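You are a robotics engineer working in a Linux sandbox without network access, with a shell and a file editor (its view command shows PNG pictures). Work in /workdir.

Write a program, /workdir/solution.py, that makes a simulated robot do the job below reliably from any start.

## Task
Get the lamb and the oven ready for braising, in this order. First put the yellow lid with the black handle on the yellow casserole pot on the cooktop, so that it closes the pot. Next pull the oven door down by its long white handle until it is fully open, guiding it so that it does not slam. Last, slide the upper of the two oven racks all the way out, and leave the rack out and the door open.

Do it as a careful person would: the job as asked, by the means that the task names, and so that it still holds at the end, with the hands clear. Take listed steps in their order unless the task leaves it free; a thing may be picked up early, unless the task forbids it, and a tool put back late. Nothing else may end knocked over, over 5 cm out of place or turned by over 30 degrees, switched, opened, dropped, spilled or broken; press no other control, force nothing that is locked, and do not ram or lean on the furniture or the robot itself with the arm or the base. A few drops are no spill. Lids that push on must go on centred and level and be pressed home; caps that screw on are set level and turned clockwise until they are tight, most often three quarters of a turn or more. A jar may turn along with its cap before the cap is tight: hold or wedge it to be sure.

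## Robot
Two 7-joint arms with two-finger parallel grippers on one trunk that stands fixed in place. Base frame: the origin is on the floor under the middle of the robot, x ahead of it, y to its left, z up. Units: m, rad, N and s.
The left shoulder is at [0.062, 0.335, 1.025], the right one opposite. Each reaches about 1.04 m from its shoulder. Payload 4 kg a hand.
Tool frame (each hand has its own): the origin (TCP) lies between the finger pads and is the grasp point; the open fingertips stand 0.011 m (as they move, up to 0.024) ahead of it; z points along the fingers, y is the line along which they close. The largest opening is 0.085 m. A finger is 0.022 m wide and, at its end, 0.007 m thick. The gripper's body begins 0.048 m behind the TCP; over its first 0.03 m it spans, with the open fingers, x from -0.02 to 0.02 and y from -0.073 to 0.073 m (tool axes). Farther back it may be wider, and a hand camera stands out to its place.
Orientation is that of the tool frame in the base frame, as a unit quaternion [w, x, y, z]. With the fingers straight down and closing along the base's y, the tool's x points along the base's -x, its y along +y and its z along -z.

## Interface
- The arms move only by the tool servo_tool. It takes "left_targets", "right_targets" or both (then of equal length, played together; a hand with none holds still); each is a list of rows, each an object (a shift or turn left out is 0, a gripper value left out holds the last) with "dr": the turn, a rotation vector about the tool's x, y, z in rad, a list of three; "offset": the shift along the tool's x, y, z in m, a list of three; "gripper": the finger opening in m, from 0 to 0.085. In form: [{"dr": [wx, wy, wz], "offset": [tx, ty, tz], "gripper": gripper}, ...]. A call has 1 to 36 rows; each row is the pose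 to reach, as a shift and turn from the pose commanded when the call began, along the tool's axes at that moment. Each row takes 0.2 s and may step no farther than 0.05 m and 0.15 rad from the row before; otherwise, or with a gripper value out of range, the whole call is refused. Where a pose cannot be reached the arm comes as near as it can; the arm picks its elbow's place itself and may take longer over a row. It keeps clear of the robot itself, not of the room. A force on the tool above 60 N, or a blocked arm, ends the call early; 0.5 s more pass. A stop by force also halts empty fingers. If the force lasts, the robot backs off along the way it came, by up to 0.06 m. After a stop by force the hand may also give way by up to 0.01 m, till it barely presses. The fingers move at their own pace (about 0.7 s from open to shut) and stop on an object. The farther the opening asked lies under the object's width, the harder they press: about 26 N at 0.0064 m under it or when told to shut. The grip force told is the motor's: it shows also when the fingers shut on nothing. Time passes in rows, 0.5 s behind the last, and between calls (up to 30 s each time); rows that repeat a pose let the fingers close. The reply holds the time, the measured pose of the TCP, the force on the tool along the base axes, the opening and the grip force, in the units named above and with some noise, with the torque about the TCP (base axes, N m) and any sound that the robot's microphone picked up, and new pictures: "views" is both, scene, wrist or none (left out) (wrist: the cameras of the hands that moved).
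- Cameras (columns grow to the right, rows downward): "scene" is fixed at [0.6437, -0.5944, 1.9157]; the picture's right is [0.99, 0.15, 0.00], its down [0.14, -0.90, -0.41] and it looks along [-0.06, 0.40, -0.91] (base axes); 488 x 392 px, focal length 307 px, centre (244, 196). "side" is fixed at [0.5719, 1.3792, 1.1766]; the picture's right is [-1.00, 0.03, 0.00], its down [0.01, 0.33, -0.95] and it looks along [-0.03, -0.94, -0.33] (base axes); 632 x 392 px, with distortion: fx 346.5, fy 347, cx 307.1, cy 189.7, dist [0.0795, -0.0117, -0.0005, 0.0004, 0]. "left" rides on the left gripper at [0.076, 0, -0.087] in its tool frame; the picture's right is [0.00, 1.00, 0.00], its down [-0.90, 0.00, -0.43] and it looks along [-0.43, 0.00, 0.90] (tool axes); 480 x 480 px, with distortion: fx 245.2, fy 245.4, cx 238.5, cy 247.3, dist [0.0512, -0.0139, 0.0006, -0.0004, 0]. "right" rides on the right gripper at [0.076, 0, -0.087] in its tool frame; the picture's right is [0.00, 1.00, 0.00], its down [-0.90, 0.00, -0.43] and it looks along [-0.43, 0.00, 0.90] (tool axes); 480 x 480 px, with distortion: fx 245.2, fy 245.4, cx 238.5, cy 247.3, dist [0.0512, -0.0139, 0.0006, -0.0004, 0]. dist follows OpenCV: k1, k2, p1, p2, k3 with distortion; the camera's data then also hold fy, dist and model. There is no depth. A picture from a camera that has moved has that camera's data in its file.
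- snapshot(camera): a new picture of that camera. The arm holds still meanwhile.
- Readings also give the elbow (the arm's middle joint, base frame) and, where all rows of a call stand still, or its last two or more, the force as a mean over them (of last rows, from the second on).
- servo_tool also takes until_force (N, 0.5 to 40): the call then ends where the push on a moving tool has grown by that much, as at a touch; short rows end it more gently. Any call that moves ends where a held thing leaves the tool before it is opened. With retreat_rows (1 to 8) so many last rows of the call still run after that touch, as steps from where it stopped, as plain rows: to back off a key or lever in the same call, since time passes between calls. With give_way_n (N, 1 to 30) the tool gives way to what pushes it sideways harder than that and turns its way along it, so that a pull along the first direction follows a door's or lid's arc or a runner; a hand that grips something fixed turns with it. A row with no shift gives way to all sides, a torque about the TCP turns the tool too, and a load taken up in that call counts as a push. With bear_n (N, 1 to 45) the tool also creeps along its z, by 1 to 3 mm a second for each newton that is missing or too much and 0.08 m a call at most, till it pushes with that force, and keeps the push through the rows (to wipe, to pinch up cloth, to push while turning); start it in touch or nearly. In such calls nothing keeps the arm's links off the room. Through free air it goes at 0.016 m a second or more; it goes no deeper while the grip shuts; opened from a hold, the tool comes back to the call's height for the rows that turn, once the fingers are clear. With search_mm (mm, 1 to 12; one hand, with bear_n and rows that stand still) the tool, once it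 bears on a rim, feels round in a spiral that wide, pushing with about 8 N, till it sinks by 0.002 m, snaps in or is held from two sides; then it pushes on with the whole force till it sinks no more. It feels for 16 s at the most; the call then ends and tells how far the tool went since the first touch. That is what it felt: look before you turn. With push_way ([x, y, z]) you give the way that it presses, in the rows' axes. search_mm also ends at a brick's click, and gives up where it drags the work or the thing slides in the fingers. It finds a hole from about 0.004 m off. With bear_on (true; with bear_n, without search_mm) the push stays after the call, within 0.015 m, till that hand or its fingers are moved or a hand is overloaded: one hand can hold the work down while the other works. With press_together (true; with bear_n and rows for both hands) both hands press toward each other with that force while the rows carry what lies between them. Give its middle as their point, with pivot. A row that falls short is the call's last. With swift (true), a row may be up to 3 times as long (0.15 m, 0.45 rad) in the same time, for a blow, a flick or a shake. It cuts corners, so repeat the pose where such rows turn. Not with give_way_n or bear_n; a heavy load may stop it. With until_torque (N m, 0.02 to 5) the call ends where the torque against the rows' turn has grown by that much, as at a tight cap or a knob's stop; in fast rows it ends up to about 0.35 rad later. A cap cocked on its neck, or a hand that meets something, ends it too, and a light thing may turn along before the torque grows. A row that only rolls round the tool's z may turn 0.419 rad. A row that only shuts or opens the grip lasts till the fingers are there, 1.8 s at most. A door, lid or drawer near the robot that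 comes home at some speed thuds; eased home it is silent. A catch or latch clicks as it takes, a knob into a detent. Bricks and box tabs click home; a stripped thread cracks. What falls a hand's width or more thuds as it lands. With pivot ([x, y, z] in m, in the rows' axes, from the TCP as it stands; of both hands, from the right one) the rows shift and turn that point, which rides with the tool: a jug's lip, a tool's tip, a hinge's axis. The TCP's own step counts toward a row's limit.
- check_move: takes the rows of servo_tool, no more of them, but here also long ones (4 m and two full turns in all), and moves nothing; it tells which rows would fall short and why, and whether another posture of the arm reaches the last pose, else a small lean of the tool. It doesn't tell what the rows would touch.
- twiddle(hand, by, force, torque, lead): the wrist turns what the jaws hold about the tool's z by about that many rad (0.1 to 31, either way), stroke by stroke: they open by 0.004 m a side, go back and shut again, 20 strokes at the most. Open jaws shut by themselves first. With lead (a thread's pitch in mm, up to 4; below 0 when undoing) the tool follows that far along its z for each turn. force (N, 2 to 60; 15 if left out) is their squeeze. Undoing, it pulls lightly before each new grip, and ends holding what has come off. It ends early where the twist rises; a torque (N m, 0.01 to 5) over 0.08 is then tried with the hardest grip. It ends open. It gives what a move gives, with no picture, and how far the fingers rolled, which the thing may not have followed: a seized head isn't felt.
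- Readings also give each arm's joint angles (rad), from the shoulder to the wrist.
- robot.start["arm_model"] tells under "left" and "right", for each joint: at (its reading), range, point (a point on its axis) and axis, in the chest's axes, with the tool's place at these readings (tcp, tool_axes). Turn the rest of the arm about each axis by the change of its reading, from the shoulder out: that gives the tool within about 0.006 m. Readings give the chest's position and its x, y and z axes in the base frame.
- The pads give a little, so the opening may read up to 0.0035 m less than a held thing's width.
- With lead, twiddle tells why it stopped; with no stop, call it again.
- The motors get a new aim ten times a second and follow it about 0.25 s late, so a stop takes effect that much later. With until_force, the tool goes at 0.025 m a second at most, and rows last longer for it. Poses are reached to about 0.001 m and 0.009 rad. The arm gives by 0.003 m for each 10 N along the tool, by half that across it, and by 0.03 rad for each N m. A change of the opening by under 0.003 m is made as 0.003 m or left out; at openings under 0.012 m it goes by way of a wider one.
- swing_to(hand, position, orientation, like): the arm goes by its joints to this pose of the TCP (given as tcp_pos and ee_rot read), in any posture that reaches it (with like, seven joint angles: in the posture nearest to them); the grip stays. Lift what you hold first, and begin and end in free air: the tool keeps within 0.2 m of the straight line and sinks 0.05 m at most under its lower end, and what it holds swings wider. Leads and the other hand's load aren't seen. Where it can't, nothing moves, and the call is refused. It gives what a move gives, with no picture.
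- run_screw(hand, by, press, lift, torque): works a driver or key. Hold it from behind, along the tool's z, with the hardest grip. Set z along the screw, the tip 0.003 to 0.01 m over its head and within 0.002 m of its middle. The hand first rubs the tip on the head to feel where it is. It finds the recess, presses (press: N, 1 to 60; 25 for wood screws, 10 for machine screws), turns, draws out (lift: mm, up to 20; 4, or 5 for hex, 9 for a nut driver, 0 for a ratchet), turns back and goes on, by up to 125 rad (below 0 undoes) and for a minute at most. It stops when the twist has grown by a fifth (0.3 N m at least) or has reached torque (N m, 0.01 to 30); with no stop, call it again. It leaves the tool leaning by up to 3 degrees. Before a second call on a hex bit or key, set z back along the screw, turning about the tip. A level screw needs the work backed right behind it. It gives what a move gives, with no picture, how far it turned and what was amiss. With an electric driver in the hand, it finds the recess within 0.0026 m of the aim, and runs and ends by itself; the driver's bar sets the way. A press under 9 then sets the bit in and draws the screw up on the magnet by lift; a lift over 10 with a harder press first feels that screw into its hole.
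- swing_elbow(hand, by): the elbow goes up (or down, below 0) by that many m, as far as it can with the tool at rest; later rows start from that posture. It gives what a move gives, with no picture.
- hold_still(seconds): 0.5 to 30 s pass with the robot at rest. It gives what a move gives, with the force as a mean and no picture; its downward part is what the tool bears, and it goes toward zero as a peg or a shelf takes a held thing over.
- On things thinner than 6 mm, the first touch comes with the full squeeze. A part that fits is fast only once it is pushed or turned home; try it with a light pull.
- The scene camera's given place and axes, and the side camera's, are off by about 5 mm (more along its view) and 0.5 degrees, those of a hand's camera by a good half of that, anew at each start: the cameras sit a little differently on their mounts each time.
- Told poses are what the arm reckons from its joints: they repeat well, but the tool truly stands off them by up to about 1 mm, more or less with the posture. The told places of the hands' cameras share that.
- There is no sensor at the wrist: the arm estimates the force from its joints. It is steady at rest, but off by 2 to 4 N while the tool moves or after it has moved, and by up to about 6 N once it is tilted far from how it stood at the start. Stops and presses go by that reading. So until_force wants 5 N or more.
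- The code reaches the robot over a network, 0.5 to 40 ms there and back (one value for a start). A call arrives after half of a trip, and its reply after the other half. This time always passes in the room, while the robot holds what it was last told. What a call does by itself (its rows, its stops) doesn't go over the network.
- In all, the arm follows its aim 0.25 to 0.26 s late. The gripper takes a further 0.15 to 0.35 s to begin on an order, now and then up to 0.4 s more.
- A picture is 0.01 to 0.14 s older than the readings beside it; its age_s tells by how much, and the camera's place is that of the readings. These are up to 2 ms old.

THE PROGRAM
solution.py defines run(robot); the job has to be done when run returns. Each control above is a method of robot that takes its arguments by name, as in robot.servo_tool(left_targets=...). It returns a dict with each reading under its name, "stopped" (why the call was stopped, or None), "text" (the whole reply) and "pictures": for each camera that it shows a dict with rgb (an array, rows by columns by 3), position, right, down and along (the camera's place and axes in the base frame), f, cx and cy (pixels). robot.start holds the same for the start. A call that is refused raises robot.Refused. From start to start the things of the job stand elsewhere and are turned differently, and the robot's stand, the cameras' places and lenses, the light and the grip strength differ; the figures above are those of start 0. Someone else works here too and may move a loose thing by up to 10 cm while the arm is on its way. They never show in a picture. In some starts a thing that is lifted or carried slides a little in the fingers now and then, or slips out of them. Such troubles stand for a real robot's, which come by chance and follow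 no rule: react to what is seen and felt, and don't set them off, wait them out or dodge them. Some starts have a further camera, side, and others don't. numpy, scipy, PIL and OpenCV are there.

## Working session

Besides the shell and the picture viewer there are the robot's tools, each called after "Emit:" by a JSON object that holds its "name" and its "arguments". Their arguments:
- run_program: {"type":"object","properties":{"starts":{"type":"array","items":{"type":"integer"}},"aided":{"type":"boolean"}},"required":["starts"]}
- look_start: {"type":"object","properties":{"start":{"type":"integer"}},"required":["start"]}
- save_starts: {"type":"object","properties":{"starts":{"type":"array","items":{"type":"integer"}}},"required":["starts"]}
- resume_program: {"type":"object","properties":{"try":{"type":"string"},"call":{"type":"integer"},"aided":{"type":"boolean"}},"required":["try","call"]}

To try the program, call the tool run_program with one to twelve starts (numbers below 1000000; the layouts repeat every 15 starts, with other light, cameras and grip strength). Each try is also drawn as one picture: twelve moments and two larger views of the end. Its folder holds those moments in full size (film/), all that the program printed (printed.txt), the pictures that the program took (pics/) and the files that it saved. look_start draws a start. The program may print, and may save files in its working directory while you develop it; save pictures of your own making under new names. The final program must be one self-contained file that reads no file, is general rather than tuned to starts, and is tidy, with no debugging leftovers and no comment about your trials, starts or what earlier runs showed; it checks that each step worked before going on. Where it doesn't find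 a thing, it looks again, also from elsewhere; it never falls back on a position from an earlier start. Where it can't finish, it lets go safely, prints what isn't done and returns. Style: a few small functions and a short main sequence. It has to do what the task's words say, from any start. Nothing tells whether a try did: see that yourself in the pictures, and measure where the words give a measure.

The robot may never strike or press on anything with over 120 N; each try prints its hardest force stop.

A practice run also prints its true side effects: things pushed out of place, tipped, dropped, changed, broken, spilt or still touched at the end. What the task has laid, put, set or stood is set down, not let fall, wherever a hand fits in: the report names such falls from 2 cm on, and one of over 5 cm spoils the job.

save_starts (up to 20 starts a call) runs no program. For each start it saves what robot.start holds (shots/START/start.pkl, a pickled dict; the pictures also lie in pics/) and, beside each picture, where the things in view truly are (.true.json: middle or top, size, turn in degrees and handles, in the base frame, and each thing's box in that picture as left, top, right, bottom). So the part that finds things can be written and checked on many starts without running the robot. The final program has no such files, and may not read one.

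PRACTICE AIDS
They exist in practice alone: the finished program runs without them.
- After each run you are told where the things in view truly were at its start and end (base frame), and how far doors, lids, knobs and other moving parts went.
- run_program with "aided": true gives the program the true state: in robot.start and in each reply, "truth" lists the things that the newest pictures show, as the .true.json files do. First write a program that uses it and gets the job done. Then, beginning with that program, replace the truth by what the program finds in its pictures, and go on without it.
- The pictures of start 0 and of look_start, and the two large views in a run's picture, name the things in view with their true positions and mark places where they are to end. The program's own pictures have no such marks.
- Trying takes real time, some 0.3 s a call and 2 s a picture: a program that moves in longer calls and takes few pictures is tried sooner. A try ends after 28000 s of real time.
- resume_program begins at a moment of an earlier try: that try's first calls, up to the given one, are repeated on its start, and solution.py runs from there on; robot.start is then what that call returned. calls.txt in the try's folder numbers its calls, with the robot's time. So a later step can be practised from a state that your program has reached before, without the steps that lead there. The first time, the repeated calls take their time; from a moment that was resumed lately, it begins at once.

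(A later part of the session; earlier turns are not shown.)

```bash
cd /workdir && cat build.sh && wc -l parts/* && cat parts/p1_geometry.py parts/p2_models.py parts/p3_vision.py
```

```text
#!/bin/bash
cd /workdir; cat parts/p*.py > final.py
if [ "$1" = dbg ]; then cat final.py dev/dbg.py $2 > solution.py; else cp final.py solution.py; fi
python3 -c "import ast;ast.parse(open('solution.py').read())"; wc -l final.py
   59 parts/p1_geometry.py
   76 parts/p2_models.py
  162 parts/p3_vision.py
   81 parts/p4_hand.py
  214 parts/p5_lid.py
  158 parts/p6_oven.py
  750 total
"""Close the casserole pot, open the oven door and slide the upper rack out.

Poses are 4 x 4 matrices in the base frame, lengths are in metres and angles in degrees.
The right hand puts the lid on while the left one watches; the left hand works the oven.
"""
from collections import namedtuple
from contextlib import suppress

import cv2
import numpy as np
from scipy.ndimage import gaussian_filter1d, maximum_filter
from scipy.spatial.transform import Rotation

X, Y, Z = np.eye(3)
inv, norm = np.linalg.inv, np.linalg.norm


class Failed(Exception):
    """A step could not be finished."""


# ---------------------------------------------------------------- poses

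def shift(x=0.0, y=0.0, z=0.0):
    pose = np.eye(4)
    pose[:3, 3] = x, y, z
    return pose


def turn(rotation_vector):
    pose = np.eye(4)
    pose[:3, :3] = Rotation.from_rotvec(rotation_vector, degrees=True).as_matrix()
    return pose


def place(pose):
    return pose[:3, 3]


def spin(pose):
    return Rotation.from_matrix(pose[:3, :3]).as_rotvec(degrees=True)


def heading(pose):
    return np.degrees(np.arctan2(pose[1, 0], pose[0, 0]))


def tilt(pose):
    return np.degrees(np.arccos(min(pose[2, 2], 1.0)))


def carried(pose, points):
    return points @ pose[:3, :3].T + place(pose)


def lean(angle):
    """The tool leaning from straight down toward +x, its camera on the upper side."""
    return turn(-angle * Y) @ turn(180 * X)


# ---------------------------------------------------------------- what the things look like
# A model has convex parts, each richer in its colour than what lies round it, and patches
# (colour, points that have it, points that lack it) for a first rough search.
# Lid and pot: origin under the middle, x along the handle or the ears.
# Oven: origin on the floor under the middle of the hinge, x along the hinge, y out of the oven.

Part = namedtuple("Part", "colour points")
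Model = namedtuple("Model", "parts patches play")

YELLOW, DARK = np.array([0, 1, -0.9]), np.full(3, -1 / 6)
CLEAR_EDGE = 3                      # change of shade per pixel
FINGER_ROW = 265                    # a hand camera sees its own fingers below this row
SURE, LIKELY, FAINT = 0.65, 0.5, 0.3  # share of an outline needed: the better the guess, the less
CELL = 0.01                         # grid of the rough search

WORKTOP = 0.915
STRAP_HEIGHT = 0.068                # middle of the lid's handle
STRAP_WIDTH = 0.022
FLANGE = 0.004                      # how far the lid reaches into the pot
POT_HEIGHT = 0.110
HINGE_HEIGHT = 0.239
HANDLE = np.array([0, 0.056, 0.506])  # the door's bar, from the hinge
HANDLE_WIDTH = 0.023
DOOR_INSIDE = -0.045                # inner face of the door, from the hinge
DOOR_OPEN = 88
RACK_FRONT = -0.059
RACK_TRAVEL = 0.27
RACK_BAR = 0.008


def oval(length, width, height, power=3.15, count=48):
    angle = np.linspace(0, 2 * np.pi, count, endpoint=False)
    x, y = np.cos(angle), np.sin(angle)
    radius = (abs(x) ** power + abs(y) ** power) ** (-1 / power)
    return np.column_stack([length * radius * x, width * radius * y, np.full(count, height)])


def lattice(xs, ys, zs):
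    return np.array([(x, y, z) for x in xs for y in ys for z in zs], float)


def lid_model():
    dome = np.vstack([oval(0.142 - inset, 0.104 - inset, z) for inset, z in
                      ((0, 0.004), (0.0008, 0.014), (0.0028, 0.024), (0.013, 0.031), (0.04, 0.035))])
    strands = np.array([oval(0.0787 + out, 0.0344 + out, y, 3.5)[:25, [0, 2, 1]] + 0.033 * Z
                        for y, out, _ in oval(0.0115, 0.0045, 0, count=12)])
    strap = [Part(DARK, strands[:, i:j + 1].reshape(-1, 3)) for i, j in ((0, 5), (5, 8), (8, 16), (16, 19), (19, 24))]
    along = np.linspace(-0.06, 0.06, 7)
    patches = [(YELLOW, oval(0.12, 0.085, 0.025, count=20), oval(0.165, 0.125, 0.015, count=20)),
               (DARK, lattice(along, [0], [STRAP_HEIGHT]), lattice(along, [-0.035, 0.035], [STRAP_HEIGHT]))]
    return Model([Part(YELLOW, dome), *strap], patches, np.array([0.03, 0.03, 0.02, 8, 8, 15]))


def pot_model():
    wall = np.vstack([oval(*ring, 3.25) for ring in
                      ((0.110, 0.0785, 0), (0.1193, 0.087, 0.012), (0.124, 0.0907, 0.035), (0.1312, 0.096, 0.095))])
    lip = np.vstack([oval(0.1367, 0.101, z, 3.25) for z in (0.0985, 0.109)])
    ear = np.vstack([lattice([x], [-y, y], [0.09, 0.101]) for x, y in ((0.156, 0.0336), (0.13, 0.053))])
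    patches = [(YELLOW, np.vstack([oval(0.115, 0.08, 0.02, count=16), oval(0.127, 0.092, 0.08, count=16)]),
                np.vstack([oval(0.18, 0.14, z, count=16) for z in (0, 0.12)]))]
    parts = [Part(YELLOW, points) for points in (wall, lip, ear, ear * (-1, 1, 1))]
    return Model(parts, patches, np.array([0.03, 0.03, 0.004, 0.5, 0.5, 15]))


def oven_model():
    window = lattice([-0.24, 0.24], [0.005], [0.378, 0.647])
    across = np.linspace(-0.21, 0.21, 7)
    patches = [(DARK, lattice(across, [0.005], [0.42, 0.6]), lattice(across, [0.005], [0.33, 0.72])),
               (DARK, lattice([-0.21, 0.21], [0.005], [0.42, 0.6]), lattice([-0.27, 0.27], [0.005], [0.42, 0.6])),
               (DARK, lattice(1.5 * across, [-0.03], [WORKTOP]), lattice(1.5 * across, [0.01], [WORKTOP]))]
    return Model([Part(DARK, window)], patches, np.array([0.03, 0.03, 0.004, 0.5, 0.5, 5]))


LID, POT, OVEN = lid_model(), pot_model(), oven_model()


# ---------------------------------------------------------------- seeing

class View:
    """A picture with its camera."""

    def __init__(self, picture, on_hand):
        self.picture = picture
        self.rgb = cv2.GaussianBlur(picture["rgb"].astype(np.float32), (0, 0), 0.7)
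        self.axes = np.column_stack([picture[key] for key in ("right", "down", "along")])
        height, width = self.rgb.shape[:2]
        self.corner = np.array([width - 2, FINGER_ROW if on_hand else height - 2])

    def rays(self, points):
        local = (points - self.picture["position"]) @ self.axes
        return local[..., :2] / np.maximum(local[..., 2:], 0.01)

    def pixels(self, points):
        lens = self.picture
        x, y = np.moveaxis(self.rays(points), -1, 0)
        k1, k2, p1, p2, k3 = lens.get("dist", np.zeros(5))
        r2 = np.minimum(x * x + y * y, 2.5)
        radial = 1 + r2 * (k1 + r2 * (k2 + r2 * k3))
        u = x * radial + 2 * p1 * x * y + p2 * (r2 + 2 * x * x)
        v = y * radial + 2 * p2 * x * y + p1 * (r2 + 2 * y * y)
        return np.stack([lens["cx"] + lens["f"] * u, lens["cy"] + lens.get("fy", lens["f"]) * v], -1) - 0.5

    def shows(self, pixels):
        return np.all((pixels > 1) & (pixels < self.corner), -1)

    def shade(self, pixels, colour):
        """How much of that colour a two-dimensional array of pixels has."""
        grid = pixels.astype(np.float32)
        return cv2.remap(self.rgb, grid, None, cv2.INTER_LINEAR, borderMode=cv2.BORDER_REPLICATE) @ colour


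def hull(view, pose, points):
    rays = view.rays(carried(pose, points)).astype(np.float32)
    order = cv2.convexHull(rays, returnPoints=False)[:, 0]
    return order, rays[order]


def outline(view, model, pose, others):
    """Yield, part by part, the uncovered points of the outline with their outward normals in the picture."""
    for part in model.parts:
        order, _ = hull(view, pose, part.points)
        loop = part.points[np.append(order, order[0])]
        run = np.append(0, np.cumsum(norm(np.diff(view.pixels(carried(pose, loop)), axis=0), axis=1)))
        at = np.linspace(0, run[-1], int(np.clip(run[-1] / 5, 4, 120)), endpoint=False) + 0.3
        points, ahead = (np.column_stack([np.interp(at + step, run, c) for c in loop.T]) for step in (0, 0.3))
        way = view.pixels(carried(pose, ahead)) - view.pixels(carried(pose, points))
        normals = way[:, ::-1] * (1, -1) / (norm(way, axis=1, keepdims=True) + 1e-9)
        rays = view.rays(carried(pose, points)) + 0.004 * normals
        free = np.ones(len(points), bool)
        for thing, where in [(model, pose), *others]:
            for cover in thing.parts:
                if cover is not part and cover.colour is part.colour:
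                    polygon = hull(view, where, cover.points)[1]
                    free &= [cv2.pointPolygonTest(polygon, tuple(ray), False) < 0 for ray in rays]
        if free.any():
            yield part.colour, points[free], normals[free]


def edges(view, model, pose, others, reach):
    """Model points, normals, the nearby edge's place along each normal, and a weight (NaN: out of sight)."""
    steps = np.arange(-reach - 3, reach + 3.1, 0.5)
    found = []
    for colour, points, normals in outline(view, model, pose, others):
        pixels = view.pixels(carried(pose, points))
        profile = view.shade(pixels[:, None] + steps[:, None] * normals[:, None], colour)
        fall = -2 * gaussian_filter1d(profile, 1.5, axis=1, order=1)
        best = np.argmax((fall * np.exp(-0.5 * (steps / reach) ** 2))[:, 6:-6], axis=1) + 6
        before, peak, after = (fall[np.arange(len(best)), best + k] for k in (-1, 0, 1))
        offset = steps[best] + np.clip(0.25 * (after - before) / np.maximum(2 * peak - before - after, 1e-6), -0.5, 0.5)
        weight = np.where(view.shows(pixels), np.clip(peak / CLEAR_EDGE - 0.3, 0, 1), np.nan)
        found.append((points, normals, np.sum(pixels * normals, 1) + offset, weight))
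    return [np.concatenate(column) for column in zip(*found)]


def fit(view, model, guess, others=(), play=None, reaches=(16, 12, 8, 6, 4, 3, 3)):
    """Fit the model's outline to the picture; play is how far it may shift and turn in its own axes.

    Returns the pose and the share of the outline that the picture bears out.
    """
    play = model.play if play is None else np.array(play)

    def posed(change):
        return guess @ shift(*(change * play)[:3]) @ turn((change * play)[3:])

    def misses(change):
        return np.sum(view.pixels(carried(posed(change), points)) * normals, 1) - targets

    change = np.zeros(6)
    for reach in reaches:
        points, normals, targets, weight = edges(view, model, posed(change), others, reach)
        for _ in range(3):
            miss = misses(change)
            slope = np.column_stack([(misses(change + 0.01 * e) - miss) / 0.01 for e in np.eye(6)])
            trust = np.nan_to_num(weight) / (1 + (4 * miss / reach) ** 2) * (1.5 / reach) ** 2
            change -= np.linalg.solve(slope.T * trust @ slope + np.eye(6), slope.T * trust @ miss + change)
    in_sight = max(np.isfinite(weight).sum(), 0.4 * len(weight))
    return posed(change), np.sum((weight > 0.3) & (abs(misses(change)) < 1.3)) / in_sight


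def candidates(view, model, around, reach, headings, count=4):
    """The upright poses near a point at which the model's patches of colour suit the picture best."""
    pad = int(max(norm(points[:, :2], axis=1).max() for pair in model.patches for points in pair[1:]) / CELL) + 1
    size = 2 * int(reach / CELL) + 1
    ticks = (np.arange(size + 2 * pad) - size // 2 - pad) * CELL
    grid = around + ticks[:, None, None] * X + ticks[None, :, None] * Y

    def mean_shade(colour, points):
        total = np.zeros((2, len(headings), size, size), np.float32)
        for height in np.unique(points[:, 2]):
            pixels = view.pixels(grid + height * Z)
            layer = np.float32(view.shows(pixels) * [view.shade(pixels, colour), np.ones(grid.shape[:2])])
            for k, angle in enumerate(headings):
                cells = carried(turn(angle * Z), points[points[:, 2] == height])[:, :2] / CELL
                for i, j in np.rint(cells).astype(int) + pad:
                    total[:, k] += layer[:, i:i + size, j:j + size]
        return total[0] / np.maximum(total[1], 1), total[1] / len(points)

    score = 1.0
    for colour, inside, outside in model.patches:
        (inner, inner_seen), (outer, outer_seen) = mean_shade(colour, inside), mean_shade(colour, outside)
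        score = score * np.maximum(inner - outer, 0) * np.minimum(2 * np.minimum(inner_seen, outer_seen), 1) ** 2
    peaks = np.argwhere((score == maximum_filter(score, 5)) & (score > 0))
    peaks = sorted(peaks, key=lambda peak: -score[tuple(peak)])[:count]
    return [shift(*grid[i + pad, j + pad]) @ turn(headings[k] * Z) for k, i, j in peaks]


def search(view, model, around, reach, headings, others=()):
    """The best fit among the candidates, or None if the picture bears out too little of it."""
    return best_of(view, model, candidates(view, model, around, reach, headings), others, SURE)


def best_of(view, model, guesses, others, least, play=None):
    pose, share = max((fit(view, model, guess, others, play) for guess in guesses),
                      key=lambda result: result[1], default=(None, 0))
    return pose if share >= least else None


def locate(view, model, guess, others):
    """Find a thing again, at the guess or shifted on its support; None if it is not there."""
    headings = heading(guess) + np.arange(-60, 61, 10)
    guesses = [guess, *candidates(view, model, place(guess), 0.15, headings)]
    return best_of(view, model, guesses, others, LIKELY)


def upright(pose, height):
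    return shift(*place(pose)[:2], height) @ turn(heading(pose) * Z)


def facing(pose, angle):
    """Of a lid's or pot's two ends, put the one nearer to that heading in front."""
    return pose if np.cos(np.radians(heading(pose) - angle)) >= 0 else pose @ turn(180 * Z)


def alike(pose, other, distance, angle):
    change = inv(pose) @ other
    return norm(place(change)) < distance and norm(spin(change)) < angle
```

```bash
cd /workdir && cat parts/p4_hand.py parts/p5_lid.py parts/p6_oven.py
```

```text
# ---------------------------------------------------------------- moving

class Hand:
    """One arm with its gripper and camera."""

    def __init__(self, robot, side):
        self.robot, self.side = robot, side
        self.read(robot.start)
        self.aim = self.pose
        self.camera_error = 0.0

    def read(self, reply):
        rotation = Rotation.from_quat(np.roll(reply[self.side + "_ee_rot"], -1))
        self.pose = shift(*reply[self.side + "_tcp_pos"]) @ turn(rotation.as_rotvec(degrees=True))
        self.opening = reply[self.side + "_opening"]
        self.joints = reply[self.side + "_joint angles"]

    def call(self, control, **arguments):
        try:
            reply = control(**arguments)
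        except self.robot.Refused as refusal:
            raise Failed(f"the {self.side} arm refused a move: {refusal}") from None
        self.read(reply)
        return reply["stopped"]

    def follow(self, path, **options):
        """Go through (pose, opening or None) rows; True if until_force ended the move at a touch."""
        for first in range(0, len(path), 36):
            rows, start = [], inv(self.aim)
            for pose, opening in path[first:first + 36]:
                step = start @ pose
                rows.append({"offset": place(step).tolist(), "dr": np.radians(spin(step)).tolist()})
                if opening is not None:
                    rows[-1]["gripper"] = float(opening)
            stopped = self.call(self.robot.servo_tool, **{self.side + "_targets": rows}, **options)
            short = not alike(self.pose, pose, 0.025, 10)
            self.aim = self.pose if stopped or short else pose
            if stopped and "as was asked" in stopped:
                return True
            if stopped or short:
                raise Failed(stopped or f"the {self.side} hand fell short of a pose")
        return False

    def move(self, *poses, step=0.04, opening=None, **options):
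        """Go in straight lines through the poses, by at most step per row."""
        path, start = [], self.aim
        for pose in poses:
            way, rotation = place(pose) - place(start), spin(inv(start) @ pose)
            rows = int(max(norm(way) / step, norm(rotation) / min(7, 250 * step))) + 1
            path += [(shift(*way * k / rows) @ start @ turn(rotation * k / rows), opening) for k in range(1, rows + 1)]
            start = pose
        return self.follow(path, **options)

    def swing(self, pose, posture):
        quaternion = np.roll(Rotation.from_matrix(pose[:3, :3]).as_quat(), 1)
        stopped = self.call(self.robot.swing_to, hand=self.side, position=place(pose).tolist(),
                            orientation=quaternion.tolist(), like=posture)
        self.aim = self.pose
        if stopped:
            raise Failed(stopped)

    def holds(self, width):
        return abs(self.opening - width) < 0.004

    def pinch(self, width):
        self.follow([(self.aim, 0)])
        if not self.holds(width):
            raise Failed(f"the {self.side} fingers shut to {self.opening:.3f} m, not to {width} m")

    def release(self, opening=0.085):
        self.follow([(self.aim, opening)])
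        self.aim = self.pose

    def look(self, camera=None):
        camera = camera or self.side
        picture = dict(self.robot.snapshot(camera=camera)["pictures"][camera])
        if camera == self.side:
            picture["position"] = picture["position"] + self.camera_error * np.array(picture["along"])
        return View(picture, camera == self.side)


# ---------------------------------------------------------------- finding the oven and the pot

SURVEY_POSTURE = [-0.7, 0.1, -0.3, 1.7, -0.8, 0.9, 1.2]


def before_oven(oven, along, out, height, angle):
    """The tool in front of the oven, leaning toward it."""
    return oven @ shift(along, out, height) @ turn(-90 * Z) @ lean(angle)


def find_oven(left):
    """Look round from above the worktop, then measure the oven from straight in front."""
    for bearing in (-30, 0, -55, 30):
        left.swing(shift(0.55, 0.33, 1.17) @ turn(bearing * Z) @ lean(48), SURVEY_POSTURE)
        oven = search(left.look(), OVEN, 0.75 * X, 0.55, np.arange(0, 180, 4))
        if oven is None:
            continue
        left.move(before_oven(oven, 0, 0.38, 0.95, 58))
        oven = search(left.look(), OVEN, place(oven) * (1, 1, 0), 0.3, heading(oven) + np.arange(-12, 13, 4))
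        left.move(shift(z=0.22) @ left.aim)
        if oven is not None:
            window = shift(z=0.5)
            return upright(oven @ window, 0)
    raise Failed("the oven was not found")


def find_pot(left, oven):
    """Find the pot on the cooktop and leave the left camera watching its long side."""
    for along, height in ((0, 1.15), (-0.15, 1.2), (0.15, 1.1)):
        left.move(before_oven(oven, along, 0.12, height, 72))
        pot = search(left.look(), POT, carried(oven, np.array([0, -0.25, WORKTOP])), 0.35, np.arange(0, 180, 10))
        if pot is not None:
            pot = facing(upright(pot, WORKTOP), 0)
            left.move(pot @ shift(-0.04, 0.36, 0.175) @ turn(-90 * Z) @ lean(76))
            return pot
    raise Failed("the pot was not found")


# ---------------------------------------------------------------- the lid
# The cooktop lies at the end of the right arm's reach. So the lid is first stood beside it,
# then taken with a slanting hand, laid on the near rim and slid on. It slides askew, which
# keeps it level on its flange, and drops in when it is turned straight over the middle.

TOP_GRASP = shift(z=STRAP_HEIGHT) @ lean(0)
SLANT_GRASP = shift(-0.021, 0, STRAP_HEIGHT - 0.003) @ lean(60)  # the lid hangs level from the fingertips
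RIGHT_SHOULDER = np.array([0.062, -0.335])
TOP_REACH = 0.6                     # how far from the shoulder a lid can be taken from above
BESIDE_COOKTOP = np.array([-0.55, -0.17, WORKTOP])
ASKEW = -10
CLEARANCE = 0.06                    # over the rim, even for a lid that droops in the fingers
SHORT = 0.009                       # a lid this far short of the middle cannot be stirred in
IN_HAND = (0.01, 0.006, 0.01, 1, 4, 2)


def find_lid(right, pot, stand):
    """Search the worktop and the pot's top and side from one place after another, the nearest first."""
    lookouts = [stand @ shift(*aside, 0.3) @ lean(15) for aside in ((0, 0), (-0.2, 0), (-0.1, 0.15), (-0.15, -0.15))]
    lookouts.append(over_pot(pot) @ SLANT_GRASP @ shift(z=-0.2))
    leaning = [over_pot(pot, along, across, -0.045) @ turn(-28 * Y)
               for along in (-0.25, -0.21, -0.17, -0.135) for across in (0, 0.04)]
    for lookout in sorted(lookouts, key=lambda pose: norm(place(pose) - place(right.aim))):
        right.move(lookout)
        for camera in ("right", "scene"):
            view = right.look(camera)
            guesses = [guess for height in (0, POT_HEIGHT / 2, POT_HEIGHT) for guess in
                       candidates(view, LID, place(stand) + height * Z, 0.5, np.arange(0, 180, 10), 2)]
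            lid = best_of(view, LID, [over_pot(pot, twist=0), *leaning, *guesses], [(POT, pot)], SURE)
            if lid is None:
                continue
            if camera == "right":  # the worktop's height shows how far the camera is off along its view
                right.camera_error += place(at_rest(lid) - lid)[2] / view.picture["along"][2]
            return at_rest(facing(lid, heading(stand)))
    raise Failed("the lid was not found")


def at_rest(lid):
    """Level the pose of a lid that lies flat on the worktop."""
    return upright(lid, WORKTOP) if abs(place(lid)[2] - WORKTOP) < 0.016 and tilt(lid) < 2.5 else lid


def take_lid(right, lid, pot, grasp):
    """Close in on the handle, looking again at each distance till the lid is where it was last seen."""
    for distance in (0.1, 0.04):
        for _ in range(6):
            right.move(lid @ grasp @ shift(z=-distance), opening=0.085)
            seen = locate(right.look(), LID, lid, [(POT, pot)])
            if seen is None:
                raise Failed("the lid is no longer where it was")
            lid, before = at_rest(seen), lid
            if alike(lid, before, 0.006, 3):
                break
    if right.move(lid @ grasp, step=0.02, until_force=12):
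        raise Failed("the hand met something on its way to the lid's handle")
    right.pinch(STRAP_WIDTH)


def set_down(right, pot, stand):
    """Lower a held lid onto the pot if it is well over it, else beside the cooktop; draw the hand back."""
    with suppress(Failed):
        if right.holds(STRAP_WIDTH):
            x, y, z = place(right.aim)
            resting = WORKTOP + STRAP_HEIGHT
            if norm(place(inv(pot) @ right.aim)[:2]) < 0.13:
                resting += POT_HEIGHT
            elif norm(place(stand)[:2] - (x, y)) > 0.06:
                right.move(shift(*place(stand)[:2] - (x, y)) @ right.aim, step=0.03)
            if z > resting + 0.03:
                right.move(shift(z=resting + 0.025 - z) @ right.aim, step=0.02)
            right.move(shift(z=-0.05) @ right.aim, step=0.005, until_force=13)
    right.release()
    with suppress(Failed):
        right.move(shift(z=0.02) @ right.aim @ shift(z=-0.06))


def stand_lid(right, lid, pot, stand):
    """Carry the lid, low over the worktop, to where the slanting hand can take it."""
    far = norm(place(lid)[:2] - RIGHT_SHOULDER) > TOP_REACH and abs(heading(inv(stand) @ lid)) < 45
    grasp = SLANT_GRASP if far else TOP_GRASP
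    take_lid(right, lid, pot, grasp)
    right.move(shift(z=0.025) @ right.aim, step=0.012)
    right.move(upright(stand, place(lid)[2] + 0.025) @ grasp, step=0.03)


def over_pot(pot, along=0.0, across=0.0, above=0.0, twist=ASKEW):
    """A pose of the lid, from riding on the middle of the rim."""
    return pot @ shift(along, across, POT_HEIGHT + above) @ turn(twist * Z)


def watch(left, lid, pot):
    """The lid and the pot as the left camera sees them, both in one picture."""
    view = left.look()
    pot = locate(view, POT, pot, [(LID, lid)])
    if pot is None:
        raise Failed("the pot is no longer in sight")
    return best_of(view, LID, [lid], [(POT, pot)], FAINT, IN_HAND), upright(pot, place(pot)[2])


class HeldLid:
    """The lid in the slanting right hand, steered by what the left camera sees of it and the pot."""

    def __init__(self, left, right, pot):
        self.left, self.right, self.pot = left, right, pot
        self.look()

    def look(self):
        ideal = self.right.pose @ inv(SLANT_GRASP)
        seen, self.pot = watch(self.left, ideal, self.pot)
        lid = ideal if seen is None else seen
        self.offset = inv(self.pot) @ lid
        self.aim = shift(*(ideal - lid)[:3] @ (0, 0, STRAP_HEIGHT, 1)) @ self.pot

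    def move(self, *stations, step=0.01):
        self.right.move(*(over_pot(self.aim, *station) @ SLANT_GRASP for station in stations), step=step)

    def slide_on(self, height):
        """From that height over the near rim, lay it on the rim and slide it nearly to the middle."""
        self.move((-0.19, 0, height), step=0.03)
        self.look()
        self.move((-0.14, 0, 0.013), (-0.03, 0, 0.013), (-0.03, 0, 0.006))
        self.look()
        self.move((-0.011, 0, 0.006))

    def seat(self):
        """Turn it straight over the middle and stir it till the hand feels it drop in."""
        riding, low = place(self.right.pose)[2], -FLANGE / 2
        self.move((0, 0, 0.002, 0), (0, 0, low, 0), step=0.006)
        for radius in (0.003, 0.005, 0.007):
            if riding - place(self.right.pose)[2] > 0.7 * FLANGE:
                return
            self.look()
            if place(self.offset)[0] < -SHORT:
                raise Failed("the lid caught on the far rim")
            circle = [(1.3 * radius * np.cos(a), radius * np.sin(a), low, 0) for a in np.linspace(0, 2 * np.pi, 13)]
            self.move(*circle, (0, 0, low, 0))


def closes(lid, pot):
    offset = inv(over_pot(pot, above=-FLANGE, twist=0)) @ lid
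    return np.all(abs(place(offset)) < (0.006, 0.008, 0.007)) and norm(spin(offset)) < 4


def advance_lid(left, right, lid, pot, stand):
    """Take the lid one stage on from where it lies; it is still in the hand afterwards."""
    along, _, height = carried(inv(pot) @ lid, 0.142 * X)
    on_pot = along > -0.12 and height > POT_HEIGHT / 2
    if not on_pot and not alike(lid, stand, 0.03, 10):
        return stand_lid(right, lid, pot, stand)
    take_lid(right, lid, pot, SLANT_GRASP)
    if not on_pot:
        right.move(shift(z=POT_HEIGHT + CLEARANCE) @ right.aim, step=0.025)
    held = HeldLid(left, right, pot)
    if not on_pot and (place(held.aim)[2] > WORKTOP + 0.01 or tilt(held.offset) > 8):
        raise Failed("the lid has slid too far in the fingers")
    if place(held.offset)[0] < -SHORT:
        held.slide_on(0.033 if on_pot else CLEARANCE)
    held.seat()


def close_pot(left, right, oven):
    pot = find_pot(left, oven)
    stand = shift(*carried(oven, BESIDE_COOKTOP)) @ turn((heading(pot) + ASKEW) * Z)
    right.move(right.aim @ turn(np.degrees(right.joints[6]) * Z))
    for _ in range(80):
        lid = find_lid(right, pot, stand)
        seen, pot = watch(left, lid, pot)
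        if seen is not None and closes(seen, pot):
            return
        try:
            advance_lid(left, right, lid, pot, stand)
        except Failed as trouble:
            print(f"Starting over with the lid: {trouble}")
        set_down(right, pot, stand)
    raise Failed("the lid would not go on")

# ---------------------------------------------------------------- the door
# Rows: door angle, the tool's pitch, swivel and roll, the opening, how far past the bar the
# fingertips reach, and the steps taken to get there. The bar is pinched up to 58 degrees. From
# there on the door sinks by its own weight, and the hand turns so that the bar rests on the
# fingers, as low as the arm can go.

PINCHED = [(0, 45, 0, 0, 0.023, 0.021, 0), (30, 60, 0, 0, 0.023, 0.021, 20), (58, 74, 0, 0, 0.023, 0.021, 19)]
CRADLED = [PINCHED[-1], (58, 74, 0, 0, 0.033, 0.019, 3), (58, 74, 12, 25, 0.05, 0.019, 6),
           (58, 72, 22, 45, 0.07, 0.019, 5), (58, 70, 30, 60, 0.085, 0.019, 5), (58, 66, 30, 90, 0.085, 0.019, 6),
           (62, 60, 0, 90, 0.085, 0.017, 8), (70, 50, 0, 90, 0.02, 0.017, 8), (78, 44, 0, 90, 0.02, 0.015, 8),
           (82, 40, 0, 90, 0.02, 0.015, 6)]
DOOR_POSTURE = [0.2, 1.07, 0.0, 1.5, -1.9, 0.5, -2.4]


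def door_at(oven, angle):
    return oven @ shift(z=HINGE_HEIGHT) @ turn(-angle * X)


def fingertip(opening):
    """How far the fingertips stand ahead of the TCP."""
    return np.sqrt(0.05715 ** 2 - (opening / 2 - 0.005) ** 2) - 0.033


def on_handle(oven, angle, pitch, swivel, roll, opening, depth):
    """The tool with its lower finger against the door's bar."""
    twist = turn(swivel * Y) @ turn(roll * Z)
    tip = carried(twist, lattice([-0.011, 0.011], [opening / 2, opening / 2 + 0.007], [fingertip(opening)]))
    bar = door_at(oven, angle) @ shift(*HANDLE) @ turn((angle - pitch) * X) @ turn(180 * Y)
    return bar @ shift(0.03, HANDLE_WIDTH / 2 - tip[:, 1].min(), depth - tip[::2, 2].mean()) @ twist


def between(rows):
    return [key for a, b in zip(rows, rows[1:]) for key in np.linspace(a[:6], b[:6], b[6] + 1)[1:]]


def door_angle(left, oven):
    """How far the door stands open, by its window; None if it is too far open to show it."""
    left.move(before_oven(oven, 0, 0.55, 0.95, 50))
    view, still = left.look(), (0.008, 0.006, 0.004, 1.5, 0.5, 0.5)
    guesses = [door_at(oven, angle) @ shift(z=-HINGE_HEIGHT) for angle in range(0, 55, 3)]
    door = best_of(view, OVEN, guesses, (), SURE, still)
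    return None if door is None else tilt(door)


def pull_door(left, oven, angle):
    keys = [PINCHED[0][:6], *between(PINCHED)]
    path = [on_handle(oven, *key) for key in keys if key[0] >= angle - 0.75]
    left.swing(path[0] @ shift(z=-0.25), DOOR_POSTURE)
    left.move(path[0] @ shift(z=-0.06), opening=0.05)
    if left.move(path[0], step=0.02, until_force=12):
        raise Failed("the hand met something on its way to the door's handle")
    left.pinch(HANDLE_WIDTH)
    left.follow([(pose, None) for pose in path[1:]])
    if not left.holds(HANDLE_WIDTH):
        raise Failed("the door's handle left the fingers")
    left.follow([(on_handle(oven, *key), key[4]) for key in between(CRADLED)])
    left.move(shift(*0.07 * oven[:3, 1] + 0.014 * Z) @ left.aim, step=0.003)


def ease_door_home(left, oven):
    """The handle is now out of reach under the door: press its edge down to the stop; return the angle felt."""
    def tool(angle, radius):
        pose = on_handle(oven, *CRADLED[-1][:6])
        pose[:3, 3] = carried(door_at(oven, angle), np.array([-0.03, DOOR_INSIDE, radius]))
        return pose @ shift(z=-fingertip(0.02))

    left.move(tool(76, 0.62), tool(76, 0.53), opening=0.02)
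    touched = left.move(tool(84, 0.53), tool(92, 0.53), step=0.005, until_force=10)
    _, out, up = place(inv(door_at(oven, 0)) @ left.pose @ shift(z=fingertip(0.02)))
    left.move(shift(z=0.15) @ left.aim)
    return np.degrees(np.arctan2(out, up) - np.arctan2(DOOR_INSIDE, 0.53)) if touched else 0


def open_door(left, oven):
    angle = 0
    left.move(before_oven(oven, 0, 0.38, 1.15, 58))
    for _ in range(3):
        try:
            if angle is not None:
                pull_door(left, oven, angle)
            if abs(ease_door_home(left, oven) - DOOR_OPEN) < 2.5:
                return
        except Failed as trouble:
            print(f"Starting over with the door: {trouble}")
            back_off(left)
        angle = door_angle(left, oven)
    raise Failed("the door did not come fully open")


def back_off(hand):
    hand.release(0.05)
    hand.move(hand.aim @ shift(z=-0.08), step=0.02)


# ---------------------------------------------------------------- the rack

def at_rack(oven, out, height, angle=90):
    """The tool pointing into the oven, its fingers one over the other."""
    return before_oven(oven, -0.1, out, height, angle) @ turn(90 * Z)


def find_upper_rack(left, oven, front):
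    """The height of the upper of the bright bars that two views both put at the front of the cavity."""
    heights, across = np.arange(0.3, 0.73, 0.001), np.linspace(-0.25, -0.05, 40)
    points = carried(oven, lattice(across, [front], heights)).reshape(len(across), -1, 3)
    bars = np.inf
    for height in (0.68, 0.58):
        left.move(at_rack(oven, front + 0.33, height, 73), opening=0.085)
        view = left.look()
        bright = view.shade(view.pixels(points), -DARK)
        ridge = np.median(bright - np.maximum(np.roll(bright, 12, 1), np.roll(bright, -12, 1)), axis=0)
        bars = np.minimum(bars, gaussian_filter1d(ridge, 2))
    found = heights[(bars == maximum_filter(bars, 60)) & (bars > max(0.3 * bars.max(), 5))]
    if len(found) == 0 or found[-1] < heights.mean():
        raise Failed("the upper rack was not found")
    return found[-1]


def pull_rack(left, oven):
    front = RACK_FRONT
    for _ in range(3):
        try:
            height = find_upper_rack(left, oven, front)
            left.move(at_rack(oven, front + 0.07, height), opening=0.05)
            if left.move(at_rack(oven, front, height), step=0.02, until_force=12):
                raise Failed("the hand met something on its way to the rack")
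            left.pinch(RACK_BAR)
            stop = left.move(at_rack(oven, RACK_FRONT + RACK_TRAVEL + 0.03, height), step=0.005, until_force=20)
            if left.holds(RACK_BAR):
                front = place(inv(oven) @ left.pose)[1]
            if stop and front > RACK_FRONT + RACK_TRAVEL - 0.01:
                left.move(left.aim @ shift(z=-0.003))
                back_off(left)
                return
        except Failed as trouble:
            print(f"Starting over with the rack: {trouble}")
        back_off(left)
    raise Failed("the rack did not come all the way out")


# ---------------------------------------------------------------- the job

def run(robot):
    left, right = Hand(robot, "left"), Hand(robot, "right")
    to_do = ["lid on the pot", "oven door open", "upper rack out"]
    try:
        oven = find_oven(left)
        close_pot(left, right, oven)
        to_do.pop(0)
        open_door(left, oven)
        to_do.pop(0)
        pull_rack(left, oven)
        to_do.pop(0)
        left.move(shift(z=0.2) @ left.aim)
        print("Done: the pot is closed, the door is open and the upper rack is out.")
    except Failed as trouble:
        print(f"Stopped: {trouble}. Not done: {', '.join(to_do) or 'nothing'}.")
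```

```bash
cd /workdir && cat dev/dbg.py dev/x4.py dev/L.sh dev/B.sh; ls runs | tail -20
```

```text
# ---- development logging only
import pickle as _pk, inspect as _in
np.set_printoptions(precision=4,suppress=True,linewidth=220)
_SH=[]; _LOG=open('log.txt','w')
def _log(*a): print(*a,file=_LOG,flush=True)
def _who(): return next((f'{f.function}' for f in _in.stack(0)[2:] if f.function not in ('move','follow','call','look','_call','_look','pinch','release','swing','best_of','<genexpr>','_fit','search','locate','_best','watch','__init__','_hl')),'')
_oc=Hand.call
def _call(self,control,**a):
    try: reply=control(**a)
    except self.robot.Refused as r:
        _log('REFUSED',_who(),r); raise Failed(f"refused {r}") from None
    self.read(reply); s=self.side
    _log(f"{reply['time_s']:6.1f} {s[0]} {_who():22s} p={place(self.pose)} F={np.array(reply[s+'_contact_force'])} op={self.opening} q={np.round(self.joints,2)}",'g%.0f'%reply[s+'_grasp_force'],(reply['stopped'] or '')[:90],*[l[:100] for l in reply['text'].split('\n') if l.startswith(('sound',s+' hand'))])
    return reply['stopped']
Hand.call=_call
def _look(self,camera=None):
    camera=camera or self.side; r=self.robot.snapshot(camera=camera); tr=r.get('truth'); tr=tr['things'] if isinstance(tr,dict) else tr
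    _SH.append(dict(tag=_who(),cam=camera,pic=r['pictures'][camera],truth=tr,pose=self.pose)); _pk.dump(_SH,open('shots.pkl','wb'))
    _log('   LOOK',len(_SH)-1,camera,_who(),*[f"{t['name'][-4:]} {t['centre']} {t.get('yaw','')} {t.get('tilt','')} {t.get('now','')}" for t in tr or [] if t['name'] in ('casserole lid','casserole pot','oven door','upper oven rack')])
    p=dict(r['pictures'][camera])
    if camera==self.side: p['position']=p['position']+self.camera_error*np.array(p['along'])
    _SH[-1]['err']=self.camera_error
    return View(p,camera!='scene')
Hand.look=_look
_nm={id(LID):'lid',id(POT):'pot',id(OVEN):'oven'}
def best_of(view, model, guesses, others, least, play=None):
    R=sorted((fit(view, model, guess, others, play) for guess in guesses),key=lambda r:-r[1])
    if R: _log('      ',_nm[id(model)],place(R[0][0]),'%.1f %.1f'%(heading(R[0][0]),tilt(R[0][0])),np.round([r[1] for r in R],2),least)
    return R[0][0] if R and R[0][1]>=least else None

_ohl=HeldLid.look
def _hl(self):
    _ohl(self); _log('      HELD off',np.round(1000*(place(self.offset)-POT_HEIGHT*Z),1),np.round(spin(self.offset),1),'aim-pot',np.round(1000*(place(self.aim)-place(self.pot)),1),'aimz %.1f'%(1000*(place(self.aim)[2]-WORKTOP)))
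HeldLid.look=_hl

# ---- experiment: door and rack alone, with forced troubles
import os as _os
_N=int(_os.getcwd().split('start')[-1]); _of=Hand.follow; _done=set()
def _follow(self,path,**o):
    who=_in.stack(0)[1].function; who2=_in.stack(0)[2].function
    key=None
    if _N==71 and who=='pull_door' and len(path)==39: key,cut='a',20
    if _N==65 and who=='pull_door' and len(path)==55: key,cut='b',22
    if _N==54 and who=='pull_door' and len(path)==39: key,cut='a',35
    if _N in(71,65) and who2=='pull_rack' and len(path)>40: key,cut='c',30
    if key and key not in _done:
        _done.add(key); _of(self,path[:cut],**o); raise Failed('forced '+key)
    return _of(self,path,**o)
Hand.follow=_follow
def run(robot):
    left = Hand(robot, "left")
    oven=find_oven(left)
    if _N==47: oven=oven@shift(0,0.035)
    try:
        oven=open_door(left,oven); pull_rack(left,oven); left.move(shift(z=0.2) @ left.aim); print('done')
    except Failed as e: print('FAILED',e)
#!/bin/bash
# usage: L.sh rundir [width]
sed -E 's/  +/ /g; s/ pot \[[^]]*\] -150.0 0//; s/ door \[[^]]*\]/ door/; s/\[ /[/g; s/ \]/]/g; s/stopped in row ([0-9]+) \([a-z]+ hand\): /STOP\1 /; s/the force on the tool changed by as much as was asked;?/touch/' /workdir/runs/$1/log.txt | cut -c1-${2:-170}
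#!/bin/bash
# brief log: changes of truth, stops, held
grep -E "LOOK|stopped|HELD|DROP|REFUSED|reach| r (slide_on|stand_lid|seat|set_down.*op=0.02)" /workdir/runs/$1/log.txt | sed -E 's/  +/ /g; s/ q=\[[^]]*\]//; s/ door \[.*//; s/stopped in row ([0-9]+) \([a-z]+ hand\): /STOP\1 /; s/the force on the tool changed by as much as was asked.*/touch/; s/; the commanded.*//' | awk '/LOOK/{k=$0; sub(/.* lid \[/,"",k); if(k==p) next; p=k} {print}' | cut -c1-${2:-140}
034_start8
035_start13
035_start16
035_start17
035_start18
035_start19
035_start20
035_start21
035_start22
036_start23
036_start24
037_start0
037_start1
038_start2
038_start3
038_start5
039_start47
039_start54
039_start65
039_start71
```

```bash
cd /workdir && for s in 65 54 47; do echo == $s; dev/L.sh 039_start$s 230 | tail -n +7; cat runs/039_start$s/printed.txt | head; done
```

```text
== 65
 8.3 l _follow p=[0.5456 0.3376 1.1623] F=[-0.3 -0.9 -1.9] op=0.0853 q=[-1.19 0.22 -0.74 1.78 -0.98 1.06 1.71] g0 
 9.1 l _follow p=[0.5513 0.3333 1.15] F=[-0.8 -0.6 0.4] op=0.0853 q=[-1.16 0.25 -0.74 1.79 -0.96 1.02 1.72] g0 
 22.2 l pull_door p=[0.6327 0.2106 0.9237] F=[1.1 -0.3 -1.3] op=0.0853 q=[0.23 0.57 0.45 1.92 -1.52 0.8 -2.62] g0 
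 23.7 l _follow p=[0.7289 0.1161 0.7893] F=[-0.2 0.4 0.1] op=0.0505 q=[0.32 0.97 0.34 1.61 -1.82 0.69 -2.54] g0 
 26.6 l _follow p=[0.7578 0.0849 0.747] F=[-0.1 0. 1.1] op=0.0505 q=[0.34 1.09 0.31 1.47 -1.84 0.64 -2.58] g0 
 28.4 l _follow p=[0.7585 0.0847 0.748] F=[1.9 -1.4 2.9] op=0.0215 q=[0.34 1.09 0.3 1.47 -1.84 0.64 -2.57] g42 
 36.2 l _follow p=[0.4849 0.358 0.4945] F=[3.8 1.2 1.6] op=0.0215 q=[-0.5 1.94 0.33 1.52 -1.95 1.68 -1.39] g43 
 37.3 l _follow p=[0.4722 0.3706 0.46] F=[5.1 2.6 1.] op=0.0215 q=[-0.57 2.04 0.34 1.35 -1.92 1.68 -1.42] g43 
 42.2 l _follow p=[0.4585 0.3734 0.4485] F=[-2.3 -2.5 -11.3] op=0.0853 q=[-0.55 2.04 0.46 0.87 -1.49 1.68 -0.63] g0 
 43.6 l _follow p=[0.4602 0.3833 0.4512] F=[-3.1 13.6 -11.3] op=0.0508 q=[-0.56 2.03 0.47 0.85 -1.48 1.68 -0.65] g15 
 44.6 l _follow p=[0.4574 0.3954 0.4563] F=[-3.8 7.8 -4.1] op=0.0415 q=[-0.57 2. 0.48 0.89 -1.46 1.67 -0.63] g2 STOP3 the held thing left the tool; the commanded pose is now the 
Starting over with the door: forced b
FAILED stopped in row 3 (left hand): the held thing left the tool; the commanded pose is now the measured one
== 54
 8.8 l _follow p=[0.5876 0.3759 1.1626] F=[1.9 -0.1 1.2] op=0.0851 q=[-0.47 0.28 0.17 1.63 -1.12 1.29 1.79] g0 
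 9.5 l _follow p=[0.5902 0.3669 1.1493] F=[1.5 0.4 2.2] op=0.0851 q=[-0.45 0.28 0.16 1.67 -1.13 1.24 1.82] g0 
 23.2 l pull_door p=[0.6728 0.2436 0.9232] F=[1.3 0.1 1.7] op=0.0851 q=[0.13 0.64 0.42 1.76 -1.42 0.86 -2.71] g0 
 25.5 l _follow p=[0.7692 0.1483 0.7914] F=[0.7 0.4 2.3] op=0.0504 q=[0.23 1.02 0.32 1.47 -1.67 0.7 -2.66] g0 
 28.4 l _follow p=[0.7985 0.118 0.7489] F=[2.3 0.3 2.] op=0.0504 q=[0.25 1.14 0.3 1.31 -1.68 0.66 -2.71] g0 
 30.0 l _follow p=[0.7966 0.1204 0.7456] F=[-2.1 2.3 1.6] op=0.0216 q=[0.25 1.14 0.3 1.32 -1.68 0.66 -2.71] g34 
 37.5 l _follow p=[0.5291 0.3875 0.5064] F=[-5.3 3.5 3.3] op=0.0216 q=[-0.51 1.87 0.34 1.43 -1.92 1.61 -1.53] g33 
 39.3 l _follow p=[0.5271 0.3888 0.5021] F=[1.3 2.9 -6.6] op=0.0487 q=[-0.52 1.87 0.34 1.42 -1.92 1.61 -1.53] g0 
 41.3 l _follow p=[0.4798 0.4394 0.5315] F=[2.2 1.5 2.1] op=0.0501 q=[-0.62 1.83 0.44 1.49 -1.82 1.7 -1.48] g0 
 44.6 l _follow p=[0.4753 0.4723 0.8687] F=[1.6 1.3 1.4] op=0.0501 q=[-0.26 0.97 1.04 2.11 -1.5 1.77 -3.06] g0 left hand out of reach, approached as far as the arm can: row 12 (row 12: joint 7 at its end (1 is a
Starting over with the door: forced a
FAILED the left hand fell short of a pose
== 47
 9.0 l _follow p=[0.588 0.38 1.1634] F=[-3.1 -2.1 1.] op=0.0851 q=[-1.04 0.35 -0.59 1.6 -0.91 1.1 1.68] g0 
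 9.7 l _follow p=[0.5683 0.3948 1.1498] F=[-2.5 -2.3 -0.2] op=0.0851 q=[-1.09 0.33 -0.58 1.66 -0.92 1.12 1.74] g0 
 22.9 l pull_door p=[0.65 0.2713 0.9237] F=[-2.4 -1.5 -0.7] op=0.0851 q=[0.12 0.62 0.5 1.83 -1.45 0.94 -2.62] g0 
 24.6 l _follow p=[0.7443 0.1768 0.7896] F=[-3.2 -3.1 -0.3] op=0.0504 q=[0.22 0.99 0.38 1.56 -1.72 0.78 -2.57] g0 
 27.5 l _follow p=[0.7751 0.1473 0.7512] F=[-5.9 0.6 4.9] op=0.0515 q=[0.24 1.11 0.35 1.43 -1.76 0.73 -2.6] g2 
 29.0 l _follow p=[0.7752 0.1471 0.7467] F=[-3. -1.5 -0.7] op=0.0 q=[0.24 1.11 0.35 1.42 -1.75 0.72 -2.62] g26 
 30.4 l _follow p=[0.7743 0.1487 0.7462] F=[-3.8 0.4 -0.9] op=0.0513 q=[0.24 1.11 0.35 1.43 -1.76 0.73 -2.6] g0 
 31.9 l _follow p=[0.7343 0.187 0.8027] F=[-3. -2.1 -1.7] op=0.0499 q=[0.21 0.95 0.39 1.6 -1.7 0.78 -2.57] g0 
 34.4 l _follow p=[0.5897 0.3542 0.8789] F=[-3. -0.7 -1.2] op=0.0499 q=[0.05 0.77 0.78 1.97 -1.57 1.29 -3.07] g0 left hand out of reach, approached as far as the arm can: row 7 (row 7: joint 7 at its end (1 is at 
Starting over with the door: the left fingers shut to 0.000 m, not to 0.023 m
FAILED the left hand fell short of a pose
```

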